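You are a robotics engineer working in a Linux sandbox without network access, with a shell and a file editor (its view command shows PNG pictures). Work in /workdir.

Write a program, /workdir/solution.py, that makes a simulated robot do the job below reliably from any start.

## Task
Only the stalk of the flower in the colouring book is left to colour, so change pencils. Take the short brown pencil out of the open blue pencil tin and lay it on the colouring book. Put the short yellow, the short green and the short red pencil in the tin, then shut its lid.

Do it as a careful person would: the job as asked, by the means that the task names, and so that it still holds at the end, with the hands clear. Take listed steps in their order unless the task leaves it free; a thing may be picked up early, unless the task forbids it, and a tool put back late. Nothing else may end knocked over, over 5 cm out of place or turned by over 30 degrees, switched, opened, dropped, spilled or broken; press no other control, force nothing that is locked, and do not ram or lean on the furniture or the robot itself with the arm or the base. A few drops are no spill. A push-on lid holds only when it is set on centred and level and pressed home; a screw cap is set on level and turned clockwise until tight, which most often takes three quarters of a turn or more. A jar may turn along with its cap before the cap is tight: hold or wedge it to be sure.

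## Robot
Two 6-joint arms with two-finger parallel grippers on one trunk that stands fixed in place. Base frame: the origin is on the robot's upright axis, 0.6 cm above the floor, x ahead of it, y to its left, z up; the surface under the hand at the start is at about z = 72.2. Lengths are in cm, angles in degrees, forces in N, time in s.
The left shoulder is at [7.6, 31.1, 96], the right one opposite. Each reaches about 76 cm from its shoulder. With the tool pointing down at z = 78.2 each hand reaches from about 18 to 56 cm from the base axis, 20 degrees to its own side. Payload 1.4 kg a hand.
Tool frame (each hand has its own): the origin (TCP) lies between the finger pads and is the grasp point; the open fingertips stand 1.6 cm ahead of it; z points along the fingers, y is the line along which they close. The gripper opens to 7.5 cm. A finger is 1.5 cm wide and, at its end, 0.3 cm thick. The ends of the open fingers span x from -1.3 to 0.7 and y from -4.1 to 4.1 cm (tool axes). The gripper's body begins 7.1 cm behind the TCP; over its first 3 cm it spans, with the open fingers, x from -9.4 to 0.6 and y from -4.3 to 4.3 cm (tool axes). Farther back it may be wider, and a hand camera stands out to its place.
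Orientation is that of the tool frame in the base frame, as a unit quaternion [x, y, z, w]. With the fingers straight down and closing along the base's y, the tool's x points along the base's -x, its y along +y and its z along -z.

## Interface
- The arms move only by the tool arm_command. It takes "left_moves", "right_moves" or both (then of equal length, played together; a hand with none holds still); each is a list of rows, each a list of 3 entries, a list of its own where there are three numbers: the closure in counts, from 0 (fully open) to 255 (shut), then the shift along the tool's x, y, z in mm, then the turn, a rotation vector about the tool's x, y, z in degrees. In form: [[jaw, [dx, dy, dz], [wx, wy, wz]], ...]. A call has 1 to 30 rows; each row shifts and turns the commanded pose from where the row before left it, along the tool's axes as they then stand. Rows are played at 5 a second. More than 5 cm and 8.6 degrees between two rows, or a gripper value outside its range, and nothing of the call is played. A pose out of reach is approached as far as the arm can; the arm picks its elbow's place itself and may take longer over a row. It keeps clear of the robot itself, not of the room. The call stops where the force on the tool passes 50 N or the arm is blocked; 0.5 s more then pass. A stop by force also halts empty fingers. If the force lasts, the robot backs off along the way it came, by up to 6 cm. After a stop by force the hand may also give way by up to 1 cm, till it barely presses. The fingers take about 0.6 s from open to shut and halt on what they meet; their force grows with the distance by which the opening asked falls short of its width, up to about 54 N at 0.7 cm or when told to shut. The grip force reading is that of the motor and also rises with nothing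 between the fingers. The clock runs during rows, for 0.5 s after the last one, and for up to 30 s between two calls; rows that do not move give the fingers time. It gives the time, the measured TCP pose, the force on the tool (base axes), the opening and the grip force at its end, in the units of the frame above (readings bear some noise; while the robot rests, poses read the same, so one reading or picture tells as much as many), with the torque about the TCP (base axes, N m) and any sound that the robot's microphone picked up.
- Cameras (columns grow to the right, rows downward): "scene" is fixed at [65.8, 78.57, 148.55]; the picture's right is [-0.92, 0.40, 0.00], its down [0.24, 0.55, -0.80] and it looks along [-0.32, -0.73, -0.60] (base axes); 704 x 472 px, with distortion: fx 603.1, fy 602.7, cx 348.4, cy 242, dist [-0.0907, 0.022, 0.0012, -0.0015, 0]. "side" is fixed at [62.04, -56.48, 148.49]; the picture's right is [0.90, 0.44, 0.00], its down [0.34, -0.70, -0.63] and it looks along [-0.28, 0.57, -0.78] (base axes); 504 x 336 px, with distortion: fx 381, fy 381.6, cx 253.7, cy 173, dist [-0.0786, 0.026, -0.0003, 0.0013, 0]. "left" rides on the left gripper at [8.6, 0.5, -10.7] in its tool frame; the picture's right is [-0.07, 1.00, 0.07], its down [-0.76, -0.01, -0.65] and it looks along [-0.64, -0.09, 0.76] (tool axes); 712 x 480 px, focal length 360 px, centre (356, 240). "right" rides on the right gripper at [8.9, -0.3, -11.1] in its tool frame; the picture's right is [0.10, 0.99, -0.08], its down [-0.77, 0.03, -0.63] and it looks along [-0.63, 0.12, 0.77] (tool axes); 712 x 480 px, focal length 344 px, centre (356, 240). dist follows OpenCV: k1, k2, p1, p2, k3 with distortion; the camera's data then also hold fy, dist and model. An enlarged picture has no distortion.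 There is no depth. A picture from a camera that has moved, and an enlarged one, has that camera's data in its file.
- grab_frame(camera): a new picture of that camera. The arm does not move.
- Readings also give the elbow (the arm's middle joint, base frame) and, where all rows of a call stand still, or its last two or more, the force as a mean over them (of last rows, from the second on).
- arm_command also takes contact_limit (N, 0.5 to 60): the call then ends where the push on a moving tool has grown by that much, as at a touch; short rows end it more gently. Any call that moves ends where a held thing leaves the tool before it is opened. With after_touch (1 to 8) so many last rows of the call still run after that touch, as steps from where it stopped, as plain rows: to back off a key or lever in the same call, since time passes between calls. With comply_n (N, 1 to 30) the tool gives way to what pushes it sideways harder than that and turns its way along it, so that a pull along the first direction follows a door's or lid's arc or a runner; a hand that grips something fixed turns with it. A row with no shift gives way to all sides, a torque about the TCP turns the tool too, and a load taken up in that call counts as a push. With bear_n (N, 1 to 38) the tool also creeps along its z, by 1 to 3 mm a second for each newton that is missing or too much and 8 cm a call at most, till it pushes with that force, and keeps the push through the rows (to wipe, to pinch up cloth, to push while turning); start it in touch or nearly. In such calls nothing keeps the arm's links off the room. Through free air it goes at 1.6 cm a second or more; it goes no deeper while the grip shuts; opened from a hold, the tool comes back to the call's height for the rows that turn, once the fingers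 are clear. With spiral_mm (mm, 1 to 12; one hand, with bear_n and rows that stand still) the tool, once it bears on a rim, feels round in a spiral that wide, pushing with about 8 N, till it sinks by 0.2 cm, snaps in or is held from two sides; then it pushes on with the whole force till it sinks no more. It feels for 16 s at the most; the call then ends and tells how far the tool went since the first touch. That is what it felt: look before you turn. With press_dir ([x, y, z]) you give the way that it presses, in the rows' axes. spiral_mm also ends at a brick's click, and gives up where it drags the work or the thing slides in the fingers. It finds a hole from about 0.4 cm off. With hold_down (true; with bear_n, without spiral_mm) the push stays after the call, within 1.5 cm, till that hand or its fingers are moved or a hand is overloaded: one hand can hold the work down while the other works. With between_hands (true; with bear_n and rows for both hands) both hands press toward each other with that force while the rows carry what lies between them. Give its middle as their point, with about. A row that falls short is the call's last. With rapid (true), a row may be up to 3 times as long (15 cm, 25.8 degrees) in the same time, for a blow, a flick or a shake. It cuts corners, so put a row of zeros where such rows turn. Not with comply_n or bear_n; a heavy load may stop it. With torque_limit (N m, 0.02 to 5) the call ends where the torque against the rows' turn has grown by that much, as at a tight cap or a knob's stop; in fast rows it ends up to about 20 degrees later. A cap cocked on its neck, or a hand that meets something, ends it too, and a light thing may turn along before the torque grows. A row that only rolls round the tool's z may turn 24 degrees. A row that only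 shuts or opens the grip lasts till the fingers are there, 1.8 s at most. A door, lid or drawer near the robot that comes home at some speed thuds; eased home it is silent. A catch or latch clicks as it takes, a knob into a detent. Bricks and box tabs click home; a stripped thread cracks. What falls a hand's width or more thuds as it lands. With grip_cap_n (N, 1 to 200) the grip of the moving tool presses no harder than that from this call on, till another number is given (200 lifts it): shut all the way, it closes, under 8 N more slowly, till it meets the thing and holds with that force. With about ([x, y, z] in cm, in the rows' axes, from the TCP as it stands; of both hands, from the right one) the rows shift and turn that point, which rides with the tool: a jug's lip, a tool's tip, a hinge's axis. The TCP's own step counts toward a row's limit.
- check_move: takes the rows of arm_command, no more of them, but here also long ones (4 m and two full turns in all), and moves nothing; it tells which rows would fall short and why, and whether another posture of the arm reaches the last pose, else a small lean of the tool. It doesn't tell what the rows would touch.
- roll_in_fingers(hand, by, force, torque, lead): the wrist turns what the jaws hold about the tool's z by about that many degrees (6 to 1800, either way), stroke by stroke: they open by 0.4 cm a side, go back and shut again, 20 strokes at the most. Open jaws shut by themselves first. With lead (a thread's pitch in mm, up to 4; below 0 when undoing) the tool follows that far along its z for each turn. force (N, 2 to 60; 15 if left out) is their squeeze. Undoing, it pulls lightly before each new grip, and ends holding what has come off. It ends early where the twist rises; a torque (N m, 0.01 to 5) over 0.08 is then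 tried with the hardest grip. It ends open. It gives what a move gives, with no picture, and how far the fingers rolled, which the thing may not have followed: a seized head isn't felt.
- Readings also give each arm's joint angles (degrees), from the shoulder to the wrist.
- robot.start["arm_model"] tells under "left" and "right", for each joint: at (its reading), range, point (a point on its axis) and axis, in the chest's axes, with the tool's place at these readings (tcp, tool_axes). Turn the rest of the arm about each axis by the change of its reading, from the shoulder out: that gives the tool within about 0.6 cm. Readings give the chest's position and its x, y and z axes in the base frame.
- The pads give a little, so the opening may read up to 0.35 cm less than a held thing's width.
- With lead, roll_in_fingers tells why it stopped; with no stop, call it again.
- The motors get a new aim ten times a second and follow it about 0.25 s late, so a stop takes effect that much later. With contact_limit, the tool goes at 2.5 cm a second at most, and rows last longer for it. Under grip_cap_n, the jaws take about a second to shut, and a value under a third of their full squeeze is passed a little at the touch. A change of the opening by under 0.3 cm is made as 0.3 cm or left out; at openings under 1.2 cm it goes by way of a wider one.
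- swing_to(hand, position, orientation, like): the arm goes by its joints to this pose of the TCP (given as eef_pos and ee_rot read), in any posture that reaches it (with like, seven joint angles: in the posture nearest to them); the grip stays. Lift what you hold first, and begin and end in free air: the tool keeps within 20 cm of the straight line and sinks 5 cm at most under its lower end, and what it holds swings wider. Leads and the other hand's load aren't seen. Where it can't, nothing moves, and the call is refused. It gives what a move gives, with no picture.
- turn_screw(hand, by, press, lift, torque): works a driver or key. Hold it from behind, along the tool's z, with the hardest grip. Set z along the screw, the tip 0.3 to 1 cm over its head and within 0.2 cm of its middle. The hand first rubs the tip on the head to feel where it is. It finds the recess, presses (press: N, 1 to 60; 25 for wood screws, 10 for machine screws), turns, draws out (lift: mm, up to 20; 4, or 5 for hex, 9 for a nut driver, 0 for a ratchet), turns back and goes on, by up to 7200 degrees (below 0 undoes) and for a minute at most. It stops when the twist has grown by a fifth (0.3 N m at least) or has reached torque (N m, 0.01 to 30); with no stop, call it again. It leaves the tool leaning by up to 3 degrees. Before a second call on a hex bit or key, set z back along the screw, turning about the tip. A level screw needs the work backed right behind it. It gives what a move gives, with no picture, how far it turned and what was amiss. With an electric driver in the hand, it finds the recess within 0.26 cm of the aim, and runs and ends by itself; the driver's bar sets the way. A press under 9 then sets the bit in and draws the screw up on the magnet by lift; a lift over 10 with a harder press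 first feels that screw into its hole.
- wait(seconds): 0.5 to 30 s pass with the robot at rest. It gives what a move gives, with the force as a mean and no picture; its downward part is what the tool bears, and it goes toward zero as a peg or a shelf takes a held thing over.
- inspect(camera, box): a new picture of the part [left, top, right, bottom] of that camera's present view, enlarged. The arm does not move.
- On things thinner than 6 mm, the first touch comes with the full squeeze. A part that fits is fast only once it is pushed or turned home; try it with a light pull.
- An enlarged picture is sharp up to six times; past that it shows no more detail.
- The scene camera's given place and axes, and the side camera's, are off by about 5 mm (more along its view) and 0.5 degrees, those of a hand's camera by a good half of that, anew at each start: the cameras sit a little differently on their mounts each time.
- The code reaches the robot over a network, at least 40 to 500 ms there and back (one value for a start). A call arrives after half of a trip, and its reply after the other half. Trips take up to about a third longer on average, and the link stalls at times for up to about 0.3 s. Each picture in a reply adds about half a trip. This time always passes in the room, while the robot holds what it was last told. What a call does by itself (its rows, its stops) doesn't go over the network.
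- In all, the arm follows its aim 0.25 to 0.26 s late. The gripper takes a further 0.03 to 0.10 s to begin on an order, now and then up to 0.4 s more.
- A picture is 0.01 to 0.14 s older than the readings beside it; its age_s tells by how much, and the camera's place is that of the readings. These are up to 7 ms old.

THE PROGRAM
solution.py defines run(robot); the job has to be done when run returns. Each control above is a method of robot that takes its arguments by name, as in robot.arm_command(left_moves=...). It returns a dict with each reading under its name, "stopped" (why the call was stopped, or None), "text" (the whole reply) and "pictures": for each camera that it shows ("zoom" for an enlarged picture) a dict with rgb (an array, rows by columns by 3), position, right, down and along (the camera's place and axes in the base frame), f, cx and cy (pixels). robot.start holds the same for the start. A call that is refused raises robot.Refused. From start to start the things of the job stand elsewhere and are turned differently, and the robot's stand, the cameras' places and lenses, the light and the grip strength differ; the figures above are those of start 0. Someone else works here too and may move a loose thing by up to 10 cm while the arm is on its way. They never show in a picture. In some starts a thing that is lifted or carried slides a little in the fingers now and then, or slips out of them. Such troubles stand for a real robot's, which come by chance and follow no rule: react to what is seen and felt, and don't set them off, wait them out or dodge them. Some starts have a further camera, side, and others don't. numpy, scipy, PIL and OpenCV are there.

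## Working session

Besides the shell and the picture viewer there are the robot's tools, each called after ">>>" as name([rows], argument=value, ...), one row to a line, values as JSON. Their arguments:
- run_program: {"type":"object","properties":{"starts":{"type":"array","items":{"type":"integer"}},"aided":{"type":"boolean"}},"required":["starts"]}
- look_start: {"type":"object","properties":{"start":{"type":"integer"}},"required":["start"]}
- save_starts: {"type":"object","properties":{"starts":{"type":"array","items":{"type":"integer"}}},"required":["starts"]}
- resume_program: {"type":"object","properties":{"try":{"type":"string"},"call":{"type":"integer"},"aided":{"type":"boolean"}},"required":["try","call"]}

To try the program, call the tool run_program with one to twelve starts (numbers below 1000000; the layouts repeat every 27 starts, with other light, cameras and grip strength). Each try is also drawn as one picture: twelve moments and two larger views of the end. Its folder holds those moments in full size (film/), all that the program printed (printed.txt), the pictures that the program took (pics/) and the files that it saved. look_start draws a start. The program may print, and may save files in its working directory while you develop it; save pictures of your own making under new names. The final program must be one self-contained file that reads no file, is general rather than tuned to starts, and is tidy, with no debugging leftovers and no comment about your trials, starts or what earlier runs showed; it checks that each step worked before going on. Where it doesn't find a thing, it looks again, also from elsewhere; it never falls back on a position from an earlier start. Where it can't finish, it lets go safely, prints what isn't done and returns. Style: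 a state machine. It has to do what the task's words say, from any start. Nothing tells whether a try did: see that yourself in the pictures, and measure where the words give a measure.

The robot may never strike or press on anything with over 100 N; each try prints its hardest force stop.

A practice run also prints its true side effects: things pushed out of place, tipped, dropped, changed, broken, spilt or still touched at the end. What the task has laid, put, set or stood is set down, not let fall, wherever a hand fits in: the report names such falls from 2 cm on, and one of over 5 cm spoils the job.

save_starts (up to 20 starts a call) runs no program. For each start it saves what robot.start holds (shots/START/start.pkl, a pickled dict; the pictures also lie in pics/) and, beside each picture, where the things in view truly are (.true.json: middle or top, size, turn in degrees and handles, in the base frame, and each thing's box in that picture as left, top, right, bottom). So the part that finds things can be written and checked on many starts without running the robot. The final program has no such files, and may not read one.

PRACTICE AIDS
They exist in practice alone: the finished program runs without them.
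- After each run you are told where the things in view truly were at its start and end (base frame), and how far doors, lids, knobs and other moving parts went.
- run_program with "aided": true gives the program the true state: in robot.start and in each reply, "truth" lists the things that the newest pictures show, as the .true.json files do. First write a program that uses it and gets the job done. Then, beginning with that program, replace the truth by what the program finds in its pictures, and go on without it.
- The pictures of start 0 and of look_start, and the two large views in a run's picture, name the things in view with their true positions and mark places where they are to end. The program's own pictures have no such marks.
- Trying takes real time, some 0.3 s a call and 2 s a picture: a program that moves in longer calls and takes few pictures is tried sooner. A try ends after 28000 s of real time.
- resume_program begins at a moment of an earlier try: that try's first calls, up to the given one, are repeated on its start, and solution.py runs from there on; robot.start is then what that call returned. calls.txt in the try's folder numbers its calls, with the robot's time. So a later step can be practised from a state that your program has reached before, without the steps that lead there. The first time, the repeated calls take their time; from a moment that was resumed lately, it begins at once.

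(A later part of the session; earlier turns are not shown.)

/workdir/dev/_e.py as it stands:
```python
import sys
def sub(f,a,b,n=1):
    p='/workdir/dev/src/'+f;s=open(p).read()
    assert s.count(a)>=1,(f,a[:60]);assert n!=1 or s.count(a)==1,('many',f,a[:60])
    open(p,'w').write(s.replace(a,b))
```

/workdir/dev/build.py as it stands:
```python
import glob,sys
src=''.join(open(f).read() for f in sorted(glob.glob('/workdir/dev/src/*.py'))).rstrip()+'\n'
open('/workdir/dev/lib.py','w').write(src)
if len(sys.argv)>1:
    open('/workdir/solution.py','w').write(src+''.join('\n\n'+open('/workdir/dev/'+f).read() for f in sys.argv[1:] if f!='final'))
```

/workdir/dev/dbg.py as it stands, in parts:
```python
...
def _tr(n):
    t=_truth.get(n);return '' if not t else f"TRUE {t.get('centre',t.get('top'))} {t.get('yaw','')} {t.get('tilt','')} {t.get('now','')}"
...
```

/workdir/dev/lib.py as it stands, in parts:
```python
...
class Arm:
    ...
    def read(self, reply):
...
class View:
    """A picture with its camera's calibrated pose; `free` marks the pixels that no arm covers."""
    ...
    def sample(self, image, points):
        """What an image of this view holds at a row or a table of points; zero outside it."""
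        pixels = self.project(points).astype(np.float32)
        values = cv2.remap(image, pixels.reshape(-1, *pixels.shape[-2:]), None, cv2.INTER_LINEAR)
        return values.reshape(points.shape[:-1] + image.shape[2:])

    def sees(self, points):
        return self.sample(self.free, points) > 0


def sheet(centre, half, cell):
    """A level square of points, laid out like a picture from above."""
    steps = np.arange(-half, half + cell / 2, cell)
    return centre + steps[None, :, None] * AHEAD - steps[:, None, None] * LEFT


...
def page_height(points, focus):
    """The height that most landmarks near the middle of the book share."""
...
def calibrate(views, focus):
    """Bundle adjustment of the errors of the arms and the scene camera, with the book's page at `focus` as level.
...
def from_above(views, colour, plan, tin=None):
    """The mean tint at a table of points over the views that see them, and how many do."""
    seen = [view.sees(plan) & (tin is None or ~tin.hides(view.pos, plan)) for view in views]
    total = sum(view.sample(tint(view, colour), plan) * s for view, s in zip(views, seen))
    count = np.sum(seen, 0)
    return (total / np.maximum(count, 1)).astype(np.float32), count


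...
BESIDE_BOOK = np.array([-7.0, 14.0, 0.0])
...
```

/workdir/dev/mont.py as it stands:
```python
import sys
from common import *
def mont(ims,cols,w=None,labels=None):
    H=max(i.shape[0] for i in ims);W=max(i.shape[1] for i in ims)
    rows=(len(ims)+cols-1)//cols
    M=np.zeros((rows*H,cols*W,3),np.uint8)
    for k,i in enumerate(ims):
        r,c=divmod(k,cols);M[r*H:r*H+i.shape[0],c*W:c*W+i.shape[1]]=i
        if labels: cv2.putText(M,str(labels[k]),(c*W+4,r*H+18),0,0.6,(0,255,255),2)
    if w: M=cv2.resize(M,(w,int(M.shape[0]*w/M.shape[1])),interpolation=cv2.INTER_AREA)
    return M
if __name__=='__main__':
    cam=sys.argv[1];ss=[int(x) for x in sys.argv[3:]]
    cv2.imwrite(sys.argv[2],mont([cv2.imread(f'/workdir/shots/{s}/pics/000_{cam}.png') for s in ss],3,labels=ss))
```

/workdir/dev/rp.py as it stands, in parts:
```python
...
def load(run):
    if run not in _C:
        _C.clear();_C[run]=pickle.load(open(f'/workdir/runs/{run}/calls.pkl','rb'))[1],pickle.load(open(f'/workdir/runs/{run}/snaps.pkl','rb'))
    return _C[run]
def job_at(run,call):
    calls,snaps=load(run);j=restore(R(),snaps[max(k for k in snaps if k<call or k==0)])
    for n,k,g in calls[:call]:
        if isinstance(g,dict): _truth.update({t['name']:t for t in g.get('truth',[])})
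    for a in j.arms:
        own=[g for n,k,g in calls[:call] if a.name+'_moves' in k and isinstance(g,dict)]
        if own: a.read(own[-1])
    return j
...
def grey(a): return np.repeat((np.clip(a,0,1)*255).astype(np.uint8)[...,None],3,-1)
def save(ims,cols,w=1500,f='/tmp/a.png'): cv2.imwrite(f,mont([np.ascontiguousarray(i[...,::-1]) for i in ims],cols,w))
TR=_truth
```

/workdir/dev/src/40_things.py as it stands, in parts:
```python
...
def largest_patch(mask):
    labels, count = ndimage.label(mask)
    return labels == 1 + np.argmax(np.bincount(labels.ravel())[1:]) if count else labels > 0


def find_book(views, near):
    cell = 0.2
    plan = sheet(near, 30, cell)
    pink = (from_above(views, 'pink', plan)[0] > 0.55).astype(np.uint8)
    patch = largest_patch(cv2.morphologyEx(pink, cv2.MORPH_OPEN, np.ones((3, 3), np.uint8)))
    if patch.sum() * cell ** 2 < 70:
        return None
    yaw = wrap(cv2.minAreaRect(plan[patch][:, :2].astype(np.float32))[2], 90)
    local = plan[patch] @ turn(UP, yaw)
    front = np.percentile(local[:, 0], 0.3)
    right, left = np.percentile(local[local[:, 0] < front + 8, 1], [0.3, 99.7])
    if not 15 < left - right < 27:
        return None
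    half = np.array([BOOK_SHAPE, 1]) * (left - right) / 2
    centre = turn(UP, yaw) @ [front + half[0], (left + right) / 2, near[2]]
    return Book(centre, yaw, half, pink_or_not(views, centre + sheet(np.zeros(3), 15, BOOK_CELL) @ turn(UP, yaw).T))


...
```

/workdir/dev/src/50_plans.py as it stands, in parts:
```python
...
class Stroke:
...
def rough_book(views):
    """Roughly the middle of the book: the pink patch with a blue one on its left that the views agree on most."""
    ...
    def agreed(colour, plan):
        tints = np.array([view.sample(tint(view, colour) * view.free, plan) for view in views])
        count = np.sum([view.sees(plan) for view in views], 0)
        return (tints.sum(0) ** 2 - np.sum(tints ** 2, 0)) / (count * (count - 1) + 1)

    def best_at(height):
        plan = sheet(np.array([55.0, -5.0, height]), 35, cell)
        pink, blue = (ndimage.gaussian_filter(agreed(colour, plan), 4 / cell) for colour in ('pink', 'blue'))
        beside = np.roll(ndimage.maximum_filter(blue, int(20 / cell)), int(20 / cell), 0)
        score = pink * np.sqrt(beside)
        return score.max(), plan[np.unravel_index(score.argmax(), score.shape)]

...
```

```bash
cd /workdir; cat dev/src/30_views.py; cat dev/dbg.py; for s in 43 48; do grep -v '#' runs/020_start$s/log.txt | head -24; done
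```

```text
# ---------------------------------------------------------------- pictures

class SceneCamera:
    name = 'scene'

    def __init__(self):
        self.errors, self.spread = np.zeros(6), np.array([0.5, 0.5, 0.5, 0.35, 0.35, 0.35])
        self.q = None

    @staticmethod
    def camera_pose(view, errors):
        return view.given_pos + errors[:3], turn_by(errors[3:]) @ view.given_axes


class View:
    """A picture with its camera's calibrated pose; `free` marks the pixels that no arm covers."""

    def __init__(self, picture, owner, arms):
        self.owner, self.q = owner, owner.q
        self.f, self.centre = picture['f'], np.array([picture['cx'], picture['cy']]) - 0.5
        self.rgb = np.ascontiguousarray(picture['rgb'], np.uint8)
        if picture.get('dist') is not None:
            lens = np.array([[self.f, 0, self.centre[0]], [0, self.f, self.centre[1]], [0, 0, 1]])
            self.rgb = cv2.undistort(self.rgb, lens, np.array(picture['dist'], float))
        self.size = np.array(self.rgb.shape[1::-1])
        self.given_pos = np.array(picture['position'], float)
        self.given_axes = turn_by(turn_of(np.transpose([picture[k] for k in ('right', 'down', 'along')])))
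        self.pos, self.axes = owner.camera_pose(self, owner.errors)
        self.tints = {}
        self.free = np.ones(self.rgb.shape[:2], np.uint8)
        for arm in arms:
            for solid in arm.solids()[:-1 if arm is owner else None]:
                self.cover(self.free, solid)

    def balanced(self):
        """The picture with the desk's grey made neutral."""
        pixels = self.rgb[::4, ::4][self.free[::4, ::4] > 0] + 1.0
        top = pixels.max(1, initial=1)
        grey = (pixels.min(1, initial=255) > 0.72 * top) & (top < 250) & (top > 0.5 * np.percentile(np.r_[top, 0], 90))
        white = np.median(pixels[grey], 0) if grey.sum() > 200 else np.full(3, 150.0)
        return cv2.GaussianBlur((self.rgb / white).astype(np.float32), (0, 0), 0.7)

    def project(self, points):
        local = (points - self.pos) @ self.axes
        return local[..., :2] / np.maximum(local[..., 2:], 0.05) * self.f + self.centre

    def rays(self, pixels):
        flat = (np.asarray(pixels, float) - self.centre) / self.f
        return unit(np.concatenate([flat, np.ones_like(flat[..., :1])], -1) @ self.axes.T)

    def cover(self, mask, solid):
        solid = solid[(solid - self.pos) @ self.axes[:, 2] > 1]
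        if len(solid) > 2:
            cv2.fillConvexPoly(mask, cv2.convexHull(np.round(self.project(solid)).astype(np.int32)), 0)

    def sample(self, image, points):
        """What an image of this view holds at a row or a table of points; zero outside it."""
        pixels = self.project(points).astype(np.float32)
        values = cv2.remap(image, pixels.reshape(-1, *pixels.shape[-2:]), None, cv2.INTER_LINEAR)
        return values.reshape(points.shape[:-1] + image.shape[2:])

    def sees(self, points):
        return self.sample(self.free, points) > 0


def sheet(centre, half, cell):
    """A level square of points, laid out like a picture from above."""
    steps = np.arange(-half, half + cell / 2, cell)
    return centre + steps[None, :, None] * AHEAD - steps[:, None, None] * LEFT


# ---------------------------------------------------------------- calibration

def keypoints(view, focus):
    """Pixels and descriptors of corners, found once in the picture and once in it as seen from above."""
    grey = np.ascontiguousarray(view.rgb[..., 1])
    free = cv2.erode(view.free, np.ones((21, 21), np.uint8))
    cell = 0.07
    plan = sheet(focus, 32, cell)
    found = []
    for flat in (False, True):
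        image, mask = (view.sample(grey, plan), view.sample(free, plan)) if flat else (grey, free)
        sift = cv2.SIFT_create(1500, contrastThreshold=0.02)
        corners, marks = sift.detectAndCompute(image, cv2.erode(mask, np.ones((9, 9), np.uint8)))
        pixels = np.array([corner.pt for corner in corners]).reshape(-1, 2) - 0.25
        if flat:
            pixels = view.project(plan[0, 0] + cell * pixels @ [AHEAD, -LEFT])
        found.append((pixels, unit(np.sqrt(marks)) if len(pixels) else np.zeros((0, 128), np.float32)))
    return found


def pair_up(first, second):
    """Indices of the descriptors that are clearly each other's best match."""
    if min(len(first), len(second)) < 2:
        return np.zeros((0, 2), int)
    likeness = first @ second.T
    index, best, back = np.arange(len(first)), likeness.argmax(1), likeness.argmax(0)
    top = likeness[index, best]
    likeness[index, best] = 0
    return np.stack([index, best], 1)[(1 - top < 0.55 * (1 - likeness.max(1))) & (back[best] == index)]


def landmarks(views, focus):
    """Points seen in several views, and their sightings as (view, point, pixel)."""
    found = [keypoints(view, focus) for view in views]
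    counts = np.array([[len(pixels) for pixels, _ in sets] for sets in found])
    first = np.r_[0, np.cumsum(counts)[:-1]].reshape(counts.shape)
    pixels = np.vstack([pixels for sets in found for pixels, _ in sets])
    seen_in = np.repeat(np.arange(len(views)), counts.sum(1))
    links = [np.zeros((0, 2), int)]
    for i, j in itertools.combinations(range(len(views)), 2):
        pairs = np.vstack([pair_up(found[i][k][1], found[j][k][1]) + first[[i, j], k] for k in (0, 1)])
        if len(pairs) >= 14:
            a, b = ((pixels[ends] - views[v].centre) / views[v].f for ends, v in zip(pairs.T, (i, j)))
            agree = cv2.findEssentialMat(a, b, np.eye(3), cv2.RANSAC, 0.999, 0.003)[1]
            if agree is not None and agree.sum() >= 14:
                links.append(pairs[agree.ravel() > 0])
    links = np.vstack(links)
    graph = sparse.coo_matrix((np.ones(len(links)), tuple(links.T)), shape=(len(pixels),) * 2)
    group = connected_components(graph, directed=False)[1]
    origins = np.array([view.pos for view in views])[seen_in]
    rays = np.vstack([view.rays(pixels[seen_in == i]) for i, view in enumerate(views)])
    points, members = [], []
    for g in np.flatnonzero(np.bincount(group) >= 2):
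        own = np.flatnonzero(group == g)
        point = meeting_point(origins[own], rays[own])
        if (len(set(seen_in[own])) == len(own) and np.min(rays[own] @ rays[own].T) < 0.98
                and np.min(dot(unit(point - origins[own]), rays[own])) > 0.98):
            points.append(point)
            members.append(own)
    if len(points) < 60:
        raise Setback('the pictures have too little in common to calibrate the arms')
    own = np.concatenate(members)
    return np.array(points), (seen_in[own], np.repeat(np.arange(len(points)), [len(m) for m in members]), pixels[own])


def pose_slopes(view):
    """How the camera shifts and turns for one spread of each of its owner's errors."""
    owner = view.owner
    pos, axes = owner.camera_pose(view, owner.errors)
    moved = [owner.camera_pose(view, owner.errors + change) for change in np.diag(0.01 * owner.spread)]
    return 100 * np.transpose([np.r_[p - pos, turn_of(a @ axes.T)] for p, a in moved])


def fingertip_pixels(view, errors):
    """Where the ends of the open fingers should show in their hand's picture."""
    tips = placed(FINGERTIP * [[1, -1, 1], [1, 1, 1]], *view.owner.pose(view.q, errors))
    pos, axes = view.owner.camera_pose(view, errors)
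    local = (tips - pos) @ axes
    return local[:, :2] / local[:, 2:] * view.f + view.centre


def find_fingertips(views):
    """Where they do show: the tops of the two shapes that stay dark in all of a hand's pictures."""
    scale, half = 4, 40
    steady = np.percentile([view.rgb.max(-1) for view in views], 75, axis=0).astype(np.float32)
    tips = []
    for guess in fingertip_pixels(views[0], views[0].owner.errors):
        patch = cv2.resize(cv2.getRectSubPix(steady, (2 * half + 1,) * 2, tuple(np.round(guess))), None, fx=scale, fy=scale)
        dark, light = np.percentile(patch, [2, 70])
        labels = ndimage.label(patch < 0.6 * dark + 0.4 * light)[0]
        rows, cols = np.nonzero(labels == np.argmax(np.bincount(labels[-1], labels[-1] > 0)))
        if not 0 < rows.min() < scale * (2 * half - 5):
            return None
        end = np.array([cols[rows < rows.min() + 2.5 * scale].mean() + 0.5, rows.min()])
        tips.append(np.round(guess) - half - 0.5 + end / scale)
    return np.array(tips)


def page_height(points, focus):
    """The height that most landmarks near the middle of the book share."""
    heights = points[norm((points - focus)[:, :2]) < 11, 2]
    if len(heights) < 20:
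        raise Setback('the print on the book was not made out')
    near = np.abs(heights[:, None] - heights) < 0.12
    return np.median(heights[near[near.sum(1).argmax()]])


def calibrate(views, focus):
    """Bundle adjustment of the errors of the arms and the scene camera, with the book's page at `focus` as level.

    Returns the landmarks that fit in three views or more.
    """
    points, (seen_in, which, pixels) = landmarks(views, focus)
    owners = list(dict.fromkeys(view.owner for view in views))
    ends = np.cumsum([len(owner.errors) for owner in owners])
    columns = {owner: slice(end - len(owner.errors), end) for owner, end in zip(owners, ends)}
    count = len(views)
    play = np.tile([0.04, 0.04, 0.04, 0.09, 0.09, 0.09], count)
    state = np.concatenate([owner.errors / owner.spread for owner in owners] + [np.zeros(6 * count)])
    slopes = np.hstack([np.zeros((6 * count, ends[-1])), np.diag(play)])
    focal = np.array([view.f for view in views])[seen_in, None]
    aimed = (pixels - np.array([view.centre for view in views])[seen_in]) / focal
    known, wanted = np.eye(len(state)), np.zeros(len(state))
    for arm in (owner for owner in owners if isinstance(owner, Arm)):
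        own = [view for view in views if view.owner is arm]
        tips, due = find_fingertips(own), fingertip_pixels(own[0], arm.errors)
        if tips is not None:
            slope = np.zeros((4, len(state)))
            slope[:, columns[arm]] = np.transpose([(fingertip_pixels(own[0], arm.errors + change) - due).ravel()
                                                   for change in np.diag(arm.spread)])
            known += 2 * slope.T @ slope
            wanted += 2 * slope.T @ ((tips - due).ravel() + slope @ state)
    for step, tolerance in enumerate(np.maximum(30 * 0.75 ** np.arange(24), 0.8)):
        if step % 3 == 0:
            for i, view in enumerate(views):
                slopes[6 * i:6 * i + 6, columns[view.owner]] = pose_slopes(view)
        back = np.array([view.axes.T for view in views])[seen_in]
        offset = points[which] - np.array([view.pos for view in views])[seen_in]
        local = apply(back, offset)
        depth = np.maximum(local[:, 2:], 3)
        miss = (local[:, :2] / depth - aimed) * focal
        weight = (norm(miss) < 6 * tolerance) / np.hypot(tolerance, norm(miss)) * 2
        by_point = (back[:, :2] - (local[:, :2] / depth)[..., None] * back[:, 2:]) * (weight[:, None] * focal / depth)[..., None]
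        by_view = np.concatenate([-by_point, np.radians(np.cross(by_point, offset[:, None]))], 2)
        rows = np.arange(len(miss) + 1)
        view_part = sparse.bsr_matrix((by_view, seen_in, rows), shape=(2 * len(miss), 6 * count)).tocsr()
        point_part = sparse.bsr_matrix((by_point, which, rows), shape=(2 * len(miss), 3 * len(points))).tocsr()
        stiffness = np.tile(np.eye(3) * 0.01 / tolerance ** 2, (len(points), 1, 1))
        np.add.at(stiffness, which, np.swapaxes(by_point, 1, 2) @ by_point)
        residual = (miss * weight[:, None]).ravel()
        strain = point_part.T @ residual
        if tolerance < 1:
            above = points[:, 2] - page_height(points, focus)
            level = ((norm((points - focus)[:, :2]) < 11) & (np.abs(above) < 0.25)) / (0.06 ** 2 + above ** 2)
            stiffness[:, 2, 2] += level
            strain[2::3] += level * above
        give = sparse.bsr_matrix((np.linalg.inv(stiffness), np.arange(len(points)), np.arange(len(points) + 1)))
        coupling = view_part.T @ point_part
        reduced = (view_part.T @ view_part - coupling @ give @ coupling.T).toarray()
        pull = view_part.T @ residual - coupling @ (give @ strain)
        change = np.linalg.solve(slopes.T @ reduced @ slopes + known, wanted - known @ state - slopes.T @ pull)
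        points = points - (give @ (strain + coupling.T @ (slopes @ change))).reshape(-1, 3)
        state += change
        for owner in owners:
            owner.errors = state[columns[owner]] * owner.spread
        for view, extra in zip(views, (state[ends[-1]:] * play).reshape(-1, 6)):
            pos, axes = view.owner.camera_pose(view, view.owner.errors)
            view.pos, view.axes = pos + extra[:3], turn_by(extra[3:]) @ axes
    return points[np.bincount(which[norm(miss) < 1.5], minlength=len(points)) >= 3]


import pickle as _pk, time as _t, traceback as _tb
np.set_printoptions(precision=2,suppress=True,linewidth=200)
_log=[];_calls=[];_truth={};_J=[]
def L(*a): _log.append(' '.join(str(x) for x in a))
def ypr(ax):
    e=Rotation.from_matrix(ax@np.diag([-1.,1,-1])).as_euler('ZXY',degrees=True);return np.array([e[0],-e[2],e[1]]).round(0)
class Spy:
    def __init__(s,r):
        s.r=r;s.start=r.start;s.Refused=r.Refused;_truth.update({t['name']:t for t in r.start.get('truth',[])})
    def __getattr__(s,n):
        def f(**k):
            try: g=getattr(s.r,n)(**k)
            except s.Refused as e:
                _calls.append((n,k,str(e)));L('  REFUSED',n,e);raise
            h=dict(g);h['pictures']={c:dict(p,rgb=cv2.imencode('.png',np.ascontiguousarray(p['rgb'],np.uint8))[1]) for c,p in g.get('pictures',{}).items()}
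            _calls.append((n,k,h));_truth.update({t['name']:t for t in g.get('truth',[])})
            if n=='arm_command' and _J:
                a=_J[0].arms['right_moves' in k];q0,w0,f0,r0=a.q,a.width,a.force,a.reply;a.read(g);p,ax=a.pose()
                lv=_J[0].desk.level if _J[0].desk else 0
                L(f'  #{len(_calls)}',a.name[0],len(k[a.name+'_moves']),p[:2],'tip %.2f'%(lowest_tip(p,ax,a.width)-lv),ypr(ax),'F',a.force,'w',a.width,g[a.name+'_finger_force'],g['stopped'] or '',{x:y for x,y in g.items() if 'sound' in x or 'heard' in x} or '')
                a.q,a.width,a.force,a.reply=q0,w0,f0,r0
            return g
        return f
def _wrap(obj,name,show):
    f=obj[name] if isinstance(obj,dict) else getattr(obj,name)
    def g(*a,**k):
        t=_t.process_time();r=f(*a,**k);L(f' {name}@{len(_calls)}',show(r,*a),'%.1fs'%(_t.process_time()-t));return r
    g.__name__=name
    obj.__setitem__(name,g) if isinstance(obj,dict) else setattr(obj,name,g)
def _pen(p): return p and f'{p.colour} {p.centre} yaw {bearing(p.axis):.0f} tilt {np.degrees(np.arcsin(p.axis[2])):.0f} len {p.length:.1f}'
def _tr(n):
    t=_truth.get(n);return '' if not t else f"TRUE {t.get('centre',t.get('top'))} {t.get('yaw','')} {t.get('tilt','')} {t.get('now','')}"
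def _tin(t): return t and f'{t.foot} yaw {t.yaw:.1f} {t.depth:.2f}x{t.length:.2f} lid {t.lid:.0f}'
def _reach(r,*a): return r and f'{r.arm.name} {r.pos} {ypr(r.axes)} cost {r.cost:.1f} held {r.pencil.centre} {r.pencil.axis}'
_G=globals()
_wrap(_G,'rough_book',lambda r,*a:f"{r} {_tr('colouring book')}")
_wrap(_G,'calibrate',lambda r,*a:len(r))
_wrap(_G,'find_book',lambda r,*a:r and f"{r.centre} {r.yaw:.0f} {r.half} {_tr('colouring book')}")
_wrap(_G,'find_tin',lambda r,*a:f"{_tin(r)} {_tr('pencil tin')} {_truth.get('pencil tin lid',{}).get('now','')}")
_wrap(_G,'plan_transfer',_reach)
def _stroke(r,*a): return f'{r.arm.name} {r.places[2]} {ypr(r.axes)}'
_wrap(_G,'plan_press',_stroke)
_wrap(_G,'plan_shutting',lambda r,*a:_stroke(r[0])+' '+_stroke(r[1]))
_wrap(_G,'held_pencil',lambda r,v,h,p,t:f"{'LOST' if r.centre[0]==h.centre[0] else ''} {r.centre} {r.axis} {_pen(r.moved(*p))} {_tr(f'short {r.colour} pencil')}")
_wrap(Desk,'lid_is_up',lambda r,d,v:f'{r} {np.array([paint_share(v,p,d.tin) for p in d.others("brown")])}')
_wrap(Desk,'find_pencil',lambda r,d,v,c,*a:f"{r} {_pen(d.pencils.get(c))} {_tr(f'short {c} pencil')}")
_wrap(Desk,'track',lambda r,d,*a:f'{r} {d.book.centre}' if r else '')
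_snaps={}
def snapshot(j):
    d=j.desk
    return _pk.dumps(dict(arms=[{k:getattr(a,k) for k in ('errors','aim','opening','lags','q','width')} for a in j.arms],scene=j.scene.errors,focus=j.focus,colour=j.colour,parked=[a in j.parked for a in j.arms],
        desk=d and (vars(d.book),vars(d.tin),d.clutter,{c:vars(p) for c,p in d.pencils.items()}),
        start={k:(v if k!='pictures' else {c:dict(p,rgb=p['rgb'].shape) for c,p in v.items()}) for k,v in j.robot.start.items() if k not in('text','truth')}))
def restore(robot,blob):
    S=_pk.loads(blob);now=robot.start;robot.start=S['start']
    for p in robot.start['pictures'].values(): p['rgb']=np.zeros(p['rgb'],np.uint8)
    j=Job(robot);j.scene.errors,j.focus,j.colour=S['scene'],S['focus'],S['colour']
    for a,v,p in zip(j.arms,S['arms'],S['parked']):
        vars(a).update(v)
        if now: a.read(now)
        if p: j.parked.add(a)
    if S['desk']:
        b,t,c,p=S['desk'];j.desk=Desk(Book(**b),Tin(**t),c);j.desk.map_clutter(c);j.desk.pencils={k:Pencil(**v) for k,v in p.items()}
    return j
def _state(name):
    f=getattr(Job,name)
    def g(s,*a):
        L('STATE',name,s.colour,f'@{len(_calls)}',f'held {s.held.centre} {s.held.axis}' if s.held else '')
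        _snaps[len(_calls)]=snapshot(s)
        try: return f(s,*a)
        except Setback as e: L('SETBACK',e);raise
        except Exception as e: L('SETBACK Error',_tb.format_exc());raise
    g.__name__=name;setattr(Job,name,g)
for _n in 'orient survey choose approach take carry lay recover check_pencil review swing_lid press_lid check_lid finish'.split():
    if hasattr(Job,_n): _state(_n)
_init=Job.__init__
def _i(s,r): _init(s,r);_J.append(s)
Job.__init__=_i
_run=run
def run(robot):
    try: (_G.get('experiment') or _run)(Spy(robot))
    except Exception: L(_tb.format_exc());print(_tb.format_exc()[-600:])
    finally:
        if _J: _snaps[len(_calls)]=snapshot(_J[0])
        _pk.dump(_snaps,open('snaps.pkl','wb'))
        open('log.txt','w').write('\n'.join(_log)+'\n');_pk.dump((robot.start,_calls),open('calls.pkl','wb'))
STATE orient None @0 
 rough_book@5 [ 49.  -13.5  73. ] TRUE [49.3, -15.1, 72.9] -78.0 0  0.3s
STATE survey None @5 
 calibrate@47 739 14.4s
 find_book@47 None 0.3s
SETBACK the book and the tin were not both found
STATE recover None @47 
STATE orient None @47 
 rough_book@59 [ 48.5 -13.   73. ] TRUE [49.3, -15.1, 72.9] -78.0 0  0.6s
STATE survey None @59 
 calibrate@102 698 13.4s
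 find_book@102 [ 49.6  -15.36  73.04] 12 [11.23  9.68] TRUE [49.3, -15.1, 72.9] -78.0 0  0.3s
 find_tin@102 [40.01  5.62 72.61] yaw -0.9 10.72x16.17 lid 112 TRUE [39.9, 5.8, 73.1] -91.0   112.0 1.5s
 find_pencil@102 True red [28.42 -2.55 72.99] yaw -51 tilt -0 len 8.5 TRUE [28.3, -2.2, 73.2] 129.0 0  1.1s
 find_pencil@102 True green [37.12 24.14 73.07] yaw -65 tilt -1 len 8.1 TRUE [37.2, 24.0, 73.2] -66.0 0  1.0s
 find_pencil@102 True yellow [ 48.75 -20.13  73.41] yaw 17 tilt 0 len 8.5 TRUE [48.5, -19.9, 73.6] -163.0 0  1.0s
 find_pencil@102 True brown [39.64  5.64 73.38] yaw -1 tilt 0 len 7.9 TRUE [39.9, 5.8, 73.5] -1.0 0  0.2s
 find_pencil@102 True pink [39.51 -0.63 73.35] yaw -2 tilt -0 len 8.0 TRUE [39.7, -0.5, 73.5] -2.0 0  0.2s
STATE choose None @102 
STATE approach brown @102 
 plan_transfer@102 right [39.45  5.65 74.68] [-1. 20.  0.] cost 0.7 held [ 0.26 -0.    1.28] [-0.94 -0.    0.34] 1.2s
 find_tin@107 [39.94  5.6  72.61] yaw -0.2 10.69x16.15 lid 113 TRUE [39.9, 5.8, 73.1] -91.0   112.0 0.2s
 track@107  0.3s
 find_pencil@107 True brown [39.81  5.7  73.36] yaw -1 tilt -1 len 7.9 TRUE [39.9, 5.8, 73.5] -1.0 0  0.0s
STATE orient None @0 
 rough_book@5 [55. -7. 76.] TRUE [55.6, -8.5, 74.2] -78.0 0  0.3s
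STATE survey None @5 
 calibrate@47 637 17.7s
 find_book@47 None 0.3s
SETBACK the book and the tin were not both found
STATE recover None @47 
STATE orient None @47 
 rough_book@59 [92. 30. 73.] TRUE [55.6, -8.5, 74.2] -78.0 0  0.6s
STATE survey None @59 
 calibrate@102 106 12.7s
SETBACK the print on the book was not made out
STATE recover None @102 
STATE orient None @102 
 rough_book@122 [53.5 -5.5 75. ] TRUE [55.6, -8.5, 74.2] -78.0 0  0.9s
STATE survey None @122 
 calibrate@165 776 17.9s
 find_book@165 [55.53 -8.48 74.6 ] 11 [11.53  9.94] TRUE [55.6, -8.5, 74.2] -78.0 0  0.4s
 find_tin@165 [42.77 11.48 74.14] yaw 0.9 10.94x16.60 lid 112 TRUE [43.0, 11.5, 74.4] -89.0   112.0 1.4s
 find_pencil@165 True red [31.69 -8.95 74.48] yaw -74 tilt -0 len 8.8 TRUE [32.0, -9.1, 74.5] -74.0 0  1.2s
 find_pencil@165 True green [34.89 25.09 74.52] yaw -31 tilt -0 len 8.1 TRUE [35.5, 24.8, 74.5] -31.0 0  1.2s
 find_pencil@165 True yellow [ 53.89 -13.91  75.  ] yaw 21 tilt 0 len 8.8 TRUE [53.9, -13.9, 74.9] -159.0 0  1.2s
 find_pencil@165 True brown [42.36 11.5  74.89] yaw 1 tilt -0 len 8.1 TRUE [43.0, 11.5, 74.8] 1.0 0  0.3s
 find_pencil@165 True pink [42.49  5.04 74.87] yaw -1 tilt -0 len 8.2 TRUE [43.0, 5.1, 74.8] -1.0 0  0.2s
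```

```bash
cd /workdir/dev; cat >> rp.py <<'EOF'
def views_between(run,a,b,snap=None):
    """Views of all pictures in calls[a:b], with the arms as they then stood."""
    j=job_at(run,(snap or a)+1);V=[];calls=load(run)[0]
    for i,(n,k,g) in enumerate(calls[:b]):
        if not isinstance(g,dict): continue
        for arm in j.arms:
            if arm.name+'_moves' in k: arm.read(g)
        if i>=a and 'camera' in k:
            p=dict(list(g['pictures'].values())[0]);p['rgb']=cv2.imdecode(p['rgb'],1)
            V.append(View(p,{o.name:o for o in (j.scene,*j.arms)}[k['camera']],j.arms))
    return j,V
EOF
python build.py; cat > _t.py <<'EOF'
exec(open('rp.py').read())
ims=[]
for run in ('020_start45','020_start43','020_start48'):
    j,V=views_between(run,5,47)
    book=j.focus-BESIDE_BOOK
    pts=calibrate(V,book);near=np.r_[book[:2],page_height(pts,book)]
    plan=sheet(near,30,0.2);pk=from_above(V,'pink',plan)[0]
    rgb=sum(v.sample(v.rgb,plan).astype(float)*v.sees(plan)[...,None] for v in V)/np.maximum(sum(v.sees(plan).astype(int) for v in V),1)[...,None]
    ims+=[rgb.astype(np.uint8),grey(pk),grey(cv2.morphologyEx((pk>.55).astype(np.uint8), cv2.MORPH_OPEN, np.ones((3, 3), np.uint8)))]
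save(ims,3,1200)
EOF
python _t.py
```

```text
(no output)
```

View /tmp/a.png

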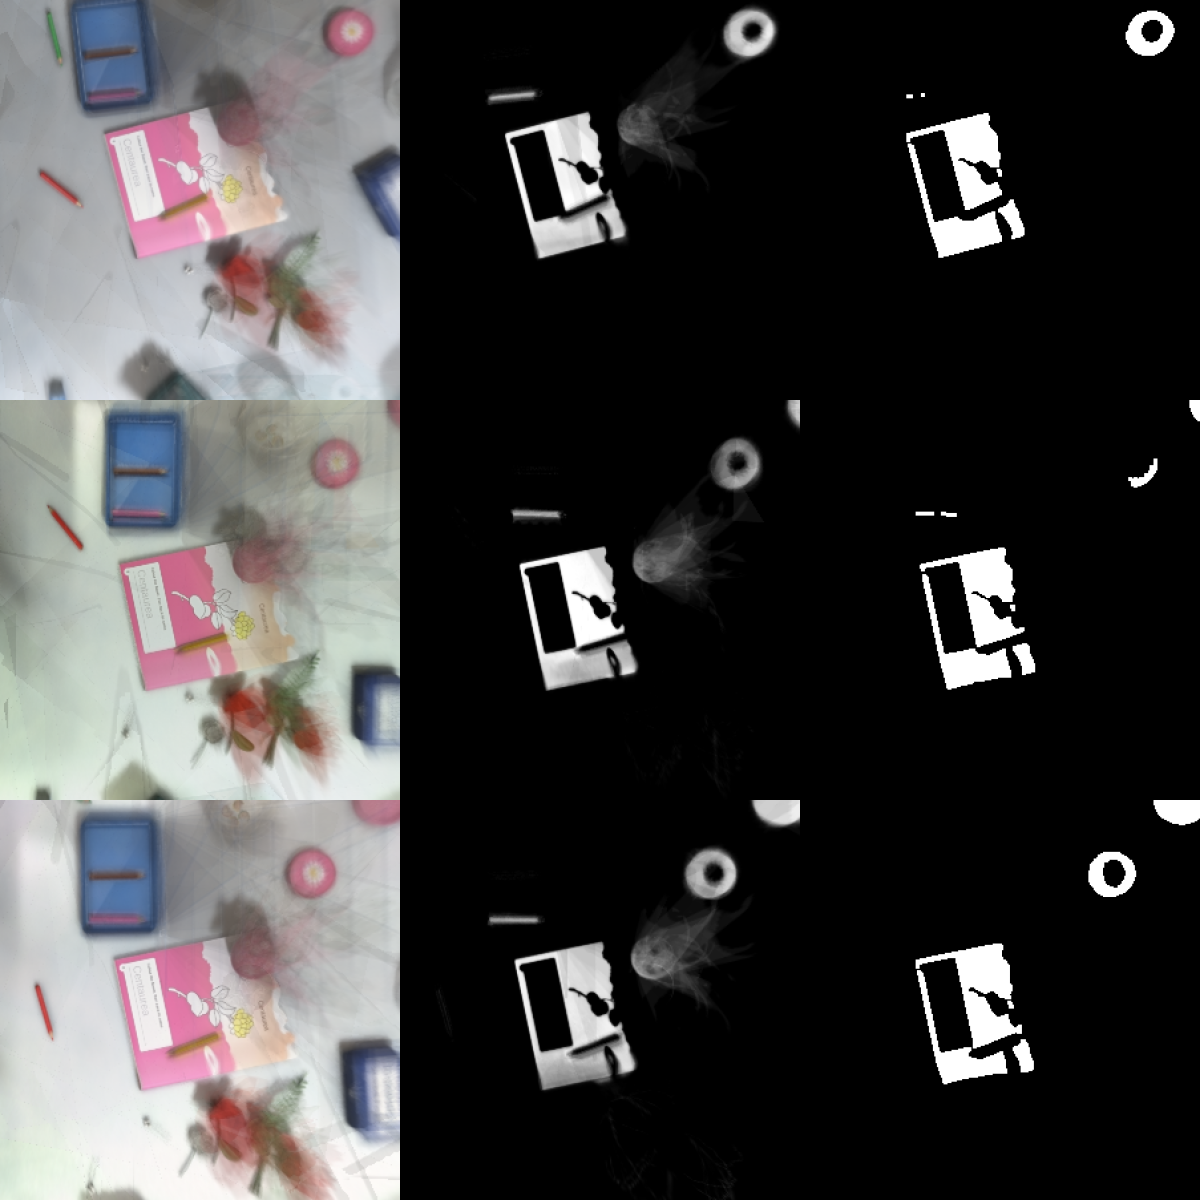

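```bash
cd /workdir/dev; cat > _x.py <<'EOF'
from _e import sub
sub('40_things.py',"""    pink = (from_above(views, 'pink', plan)[0] > 0.55).astype(np.uint8)
    patch = largest_patch(cv2.morphologyEx(pink, cv2.MORPH_OPEN, np.ones((3, 3), np.uint8)))
""","""    pink = ndimage.binary_opening(from_above(views, 'pink', plan)[0] > 0.55, np.ones((3, 3)))
    patch = pink & largest_patch(ndimage.binary_dilation(pink, iterations=5))  # a pencil may lie across it
""")
sub('50_plans.py',"""        pink, blue = (ndimage.gaussian_filter(agreed(colour, plan), 4 / cell) for colour in ('pink', 'blue'))
        beside = np.roll(ndimage.maximum_filter(blue, int(20 / cell)), int(20 / cell), 0)
        score = pink * np.sqrt(beside)
""","""        pink, blue = (ndimage.gaussian_filter(agreed(colour, plan), 4 / cell, mode='constant')
                      for colour in ('pink', 'blue'))
        beside = ndimage.shift(ndimage.maximum_filter(blue, int(20 / cell)), (20 / cell, 0), order=0)
        score = pink * np.sqrt(np.abs(beside))
""")
EOF
python _x.py; python build.py; cat > t_survey.py <<'EOF'
exec(open('/workdir/dev/rp.py').read())
import re,glob,os
from multiprocessing import Pool
def one(run):
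    out=[]
    log=open(f'/workdir/runs/{run}/log.txt').read()
    for a,b in re.findall(r'STATE orient \w+ @(\d+).*?STATE survey \w+ @(\d+)',log,re.S):
        j,V=views_between(run,int(a),int(b))
        try: r=rough_book(V)-TR['colouring book'].get('centre',TR['colouring book'].get('top')) if a!='0' else rough_book(V)
        except Exception as e: r=repr(e)
        out.append(f'rough{a} {r}')
    for a,b in re.findall(r'STATE survey \w+ @(\d+).*?calibrate@(\d+)',log,re.S)[:2]:
        j,V=views_between(run,int(a),int(b));book=j.focus-BESIDE_BOOK
        try:
            pts=calibrate(V,book);B=find_book(V,np.r_[book[:2],page_height(pts,book)])
            out.append(f"book {B and (B.centre,round(B.yaw),B.half)} {_tr('colouring book')}")
        except Setback as e: out.append(str(e))
    return run+' '+' | '.join(out)
cv2.setNumThreads(1)
with Pool(os.cpu_count()) as p:
    for r in p.imap(one,sys.argv[1:]): print(r.replace('array',''),flush=True)
EOF
nproc; time python t_survey.py $(cd ../runs; ls -d 020_start* 018_start*)
```

```text
2
018_start29 book (([ 67.33, -15.6 ,  81.6 ]), 0, ([12.53, 10.8 ])) TRUE [67.2, -15.2, 81.3] -90.0 0 
018_start31 book (([ 68.33, -21.33,  81.95]), 10, ([12.71, 10.96])) TRUE [68.6, -20.8, 81.9] -80.0 0 
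018_start34 book (([ 64.24, -13.5 ,  82.08]), 0, ([12.64, 10.9 ])) TRUE [64.9, -13.6, 81.7] -91.0 0 
018_start35 book (([63.75, -9.11, 79.41]), 8, ([12.51, 10.78])) TRUE [63.5, -8.8, 79.3] -82.0 0 
018_start37 book (([63.33, -8.6 , 81.21]), 0, ([12.53, 10.8 ])) TRUE [63.6, -8.7, 81.0] -90.0 0 
018_start38 book (([ 64.36, -14.73,  82.04]), 6, ([12.57, 10.83])) TRUE [64.3, -14.6, 81.7] -84.0 0 
018_start39 book (([ 49.9 , -12.2 ,  70.51]), 0, ([10.9,  9.4])) TRUE [50.2, -11.9, 70.4] -90.0 0 
018_start41 book (([ 52.65, -12.5 ,  71.43]), 0, ([11.25,  9.7 ])) TRUE [52.6, -13.1, 71.6] -91.0 0 
018_start43 book (([ 49.75, -15.6 ,  72.2 ]), 12, ([11.2 ,  9.66])) TRUE [49.3, -15.1, 72.9] -78.0 0  | book None TRUE [49.3, -15.1, 72.9] -78.0 0 
018_start47 book (([ 71.78, -17.95,  80.13]), 8, ([12.43, 10.72])) TRUE [71.3, -18.3, 79.7] -82.0 0 
020_start42 rough0 [ 51. -15.  70.] | book (([ 51.4 , -15.13,  70.04]), 8, ([10.02,  8.64])) TRUE [52.4, -15.4, 69.9] -82.0 0 
020_start43 rough0 [ 49.  -13.5  73. ] | rough47 [-0.8  2.1  0.1] | book (([ 49.78, -15.22,  73.27]), 12, ([11.15,  9.61])) TRUE [49.3, -15.1, 72.9] -78.0 0  | book (([ 49.6 , -15.29,  73.04]), 12, ([11.23,  9.68])) TRUE [49.3, -15.1, 72.9] -78.0 0 
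020_start44 rough0 [ 72.  -11.5  80. ] | book (([ 73.78, -14.39,  80.94]), 4, ([12.54, 10.81])) TRUE [73.4, -14.1, 80.6] -86.0 0 
020_start45 rough0 [ 53. -12.  70.] | rough47 [-1.1  2.1  0.6] | rough102 [-1.1  3.1  0.6] | book (([52.03, -8.55, 72.72]), 15, ([11.24,  9.69])) TRUE [51.6, -8.6, 72.4] -75.0 0  | book (([51.88, -8.4 , 72.8 ]), 15, ([11.25,  9.7 ])) TRUE [51.6, -8.6, 72.4] -75.0 0 
020_start46 rough0 [ 55. -10.  70.] | book (([56.22, -7.8 , 72.44]), 15, ([11.37,  9.8 ])) TRUE [56.3, -8.3, 72.3] -76.0 0 
020_start48 rough0 [55. -7. 76.] | rough47 [-1.1  1.   0.8] | rough102 [-2.1  3.   0.8] | book (([55.  , -8.05, 74.65]), 12, ([11.11,  9.58])) TRUE [55.6, -8.5, 74.2] -78.0 0  | the print on the book was not made out
020_start50 rough0 [ 61.5 -27.   80. ] | book (([ 63.94, -22.12,  80.99]), -2, ([12.44, 10.73])) TRUE [64.1, -22.1, 80.8] -92.0 0 
020_start51 rough0 [ 53.  -11.5  72. ] | book (([53.88, -7.34, 73.24]), 14, ([11.51,  9.92])) TRUE [53.5, -7.3, 73.4] -76.0 0 
020_start52 rough0 [51. -7. 72.] | book (([ 49.94, -11.18,  73.32]), 6, ([11.43,  9.85])) TRUE [50.0, -11.0, 73.1] -84.0 0 
020_start54 rough0 [ 48. -18.  72.] | book (([ 51.34, -13.95,  72.82]), 1, ([11.36,  9.79])) TRUE [50.3, -13.4, 72.3] -89.0 0 
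real	4m50.307s
user	9m11.996s
sys	0m20.240s
```

```bash
cd /workdir; awk '/STATE approach yellow/{f=1} f' runs/020_start44/log.txt | cut -c1-210 | head -90
```

```text
STATE approach yellow @85 
 plan_transfer@85 right [ 72.56 -20.07  83.05] [-31.  48.  20.] cost 15.6 held [ 0.59 -0.    1.55] [-0.7   0.02  0.71] 0.4s
  #86 r 1 [ 68.01 -10.97] tip 3.36 [34. 49. -0.] F [ 6.85  1.67 -1.36] w 2.41 0.1  
  #87 r 12 [ 72.46 -19.58] tip 4.31 [-30.  48.  20.] F [-5.1 -1.   0.8] w 2.41 0.0  
 find_tin@90 [59.18  6.92 80.49] yaw 4.8 11.84x17.77 lid 112 TRUE [58.9, 7.2, 80.8] -85.0   112.0 0.2s
 track@90  0.3s
 find_pencil@90 True yellow [ 73.59 -20.54  81.5 ] yaw -70 tilt 3 len 9.5 TRUE [73.2, -19.6, 81.5] 110.0 4  0.0s
STATE take yellow @90 
  #91 r 7 [ 72.45 -20.39] tip 1.76 [-30.  48.  20.] F [2.2 0.3 1.1] w 2.41 0.0  
  #92 r 4 [ 72.86 -20.4 ] tip 1.57 [-30.  49.  20.] F [0.8 1.  1.8] w 2.41 0.1  
  #93 r 1 [ 72.92 -20.46] tip 1.56 [-30.  49.  21.] F [-0.2  0.2  2.1] w 2.41 0.0  
  #94 r 1 [ 72.86 -20.44] tip 1.21 [-30.  48.  20.] F [0.7 1.1 1.7] w 2.41 0.0  
  #95 r 1 [ 72.75 -20.5 ] tip 0.62 [-30.  48.  20.] F [-14.2  -3.3   0.5] w 2.41 0.0  
  #96 r 1 [ 72.84 -20.46] tip 0.66 [-30.  48.  20.] F [1.8 0.5 2. ] w 2.41 0.1  
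  #97 r 1 [ 72.94 -20.43] tip 0.64 [-30.  49.  21.] F [3.7 0.6 1.9] w 2.41 0.0  
  #98 r 6 [ 73.41 -20.47] tip 1.31 [-30.  50.  21.] F [0.9 0.2 2.2] w 0.0 0.4  
  #99 r 1 [ 73.41 -20.47] tip 1.32 [-30.  50.  21.] F [1.17 0.14 1.52] w 0.0 0.1  
SETBACK the yellow pencil is not between the fingers
STATE recover yellow @99 held [ 0.59 -0.    1.55] [-0.7   0.02  0.71]
  #100 r 1 [ 73.23 -20.45] tip 0.51 [-30.  50.  21.] F [4.1  1.18 1.08] w 1.49 0.0  
  #101 r 8 [ 73.2  -20.46] tip 3.39 [-30.  49.  21.] F [-1.1  0.1 -1.8] w 1.5 0.1  
STATE check_pencil yellow @101 
 find_tin@104 [59.16  6.93 80.49] yaw 4.8 11.83x17.75 lid 112 TRUE [58.9, 7.2, 80.8] -85.0   112.0 0.2s
 track@104  0.3s
 find_pencil@104 True red [49.13 -9.69 80.69] yaw -75 tilt 0 len 9.2 TRUE [49.0, -9.0, 80.8] 105.0 0  0.0s
 find_pencil@104 True green [52.87 23.96 80.76] yaw -67 tilt -0 len 8.7 TRUE [52.6, 24.6, 80.8] 113.0 0  0.0s
 find_pencil@104 True brown [ 68.64 -11.01  81.26] yaw 34 tilt 1 len 8.7 TRUE [68.7, -10.4, 81.3] 34.0 0  0.0s
 find_pencil@104 True pink [59.16 -0.   81.38] yaw 3 tilt 0 len 8.9 TRUE [59.4, 0.3, 81.3] 3.0 0  0.0s
 find_pencil@104 True yellow [ 74.34 -20.18  81.61] yaw -62 tilt 4 len 9.5 TRUE [74.0, -19.5, 81.5] 118.0 59  0.0s
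STATE choose yellow @104 
STATE approach yellow @104 
 plan_transfer@104 right [ 72.97 -19.49  82.95] [-22.  48.  20.] cost 17.2 held [-0.11  0.02  2.27] [-0.71  0.02  0.7 ] 0.4s
  #105 r 1 [ 73.23 -20.4 ] tip 3.51 [-30.  50.  21.] F [ 1.27  0.2  -1.64] w 2.4 0.1  
  #106 r 4 [ 72.96 -19.16] tip 3.99 [-22.  48.  20.] F [9.8 2.1 0.2] w 2.4 0.0  
 find_tin@109 [59.16  6.92 80.49] yaw 4.9 11.84x17.76 lid 112 TRUE [58.9, 7.2, 80.8] -85.0   112.0 0.2s
 track@109  0.3s
 find_pencil@109 True yellow [ 74.39 -20.29  81.51] yaw -62 tilt 3 len 9.5 TRUE [74.0, -19.5, 81.5] 118.0 59  0.0s
STATE take yellow @109 
  #110 r 7 [ 72.89 -19.58] tip 2.00 [-22.  48.  20.] F [-2.3  0.8  1.2] w 2.4 0.0  
  #111 r 4 [ 72.75 -19.55] tip 1.01 [-22.  48.  20.] F [-8.4 -0.5  1.9] w 2.4 0.0  
  #112 r 1 [ 72.84 -19.47] tip 0.73 [-22.  48.  20.] F [-13.2  -1.9   0.6] w 2.4 0.1  
  #113 r 1 [ 72.89 -19.52] tip 0.53 [-22.  48.  20.] F [-4.1 -0.4  1.1] w 2.4 0.1  
  #114 r 1 [ 72.94 -19.49] tip 0.53 [-22.  48.  20.] F [1.9 1.7 2.3] w 2.4 0.0  
  #115 r 1 [ 73.14 -19.4 ] tip 0.52 [-21.  49.  20.] F [8.6 2.2 0.8] w 2.4 0.0  
  #116 r 6 [ 73.51 -19.35] tip 1.19 [-21.  50.  21.] F [4.2 1.6 1.3] w 0.02 0.5  
  #117 r 1 [ 73.51 -19.35] tip 1.19 [-21.  50.  21.] F [4.44 1.23 2.02] w 0.02 0.7  
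SETBACK the yellow pencil is not between the fingers
STATE recover yellow @117 held [-0.11  0.02  2.27] [-0.71  0.02  0.7 ]
  #118 r 1 [ 73.32 -19.45] tip 0.63 [-21.  49.  21.] F [-4.37 -1.    1.9 ] w 1.54 0.1  
  #119 r 8 [ 73.21 -19.31] tip 3.57 [-21.  49.  21.] F [10.5  1.8 -2. ] w 1.54 0.1  
STATE check_pencil yellow @119 
 find_tin@122 [59.15  6.92 80.49] yaw 4.7 11.83x17.75 lid 112 TRUE [58.9, 7.2, 80.8] -85.0   112.0 0.2s
 track@122  0.3s
 find_pencil@122 True red [49.13 -9.69 80.71] yaw -75 tilt -0 len 9.2 TRUE [49.0, -9.0, 80.8] 105.0 0  0.0s
 find_pencil@122 True green [52.87 23.95 80.78] yaw -68 tilt -0 len 8.7 TRUE [52.6, 24.6, 80.8] 113.0 0  0.0s
 find_pencil@122 True brown [ 68.93 -11.15  81.29] yaw 35 tilt 0 len 8.7 TRUE [69.0, -10.6, 81.3] 35.0 0  0.0s
 find_pencil@122 True pink [59.11  0.01 81.4 ] yaw 3 tilt 0 len 8.9 TRUE [59.4, 0.3, 81.3] 3.0 0  0.0s
 find_pencil@122 True yellow [ 75.4  -19.69  81.64] yaw -57 tilt 4 len 9.5 TRUE [75.1, -19.1, 81.5] 122.0 60  0.0s
STATE choose yellow @122 
STATE approach yellow @122 
 plan_transfer@122 None 0.4s
 plan_transfer@122 None 0.3s
SETBACK no hand can take the yellow pencil
STATE recover yellow @122 
STATE choose yellow @122 
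STATE approach yellow @122 
 plan_transfer@122 None 0.3s
 plan_transfer@122 None 0.3s
SETBACK no hand can take the yellow pencil
STATE recover yellow @122 
STATE choose yellow @122 
STATE approach yellow @122 
 plan_transfer@122 None 0.3s
 plan_transfer@122 None 0.4s
SETBACK no hand can take the yellow pencil
STATE recover yellow @122 
STATE choose yellow @122 
STATE approach yellow @122 
 plan_transfer@122 None 0.3s
 plan_transfer@122 None 0.4s
SETBACK no hand can take the yellow pencil
STATE recover yellow @122 
STATE choose yellow @122 
STATE approach yellow @122 
 plan_transfer@122 None 0.4s
 plan_transfer@122 None 0.4s
SETBACK no hand can take the yellow pencil
STATE recover yellow @122 
STATE choose yellow @122 
STATE approach yellow @122 
```

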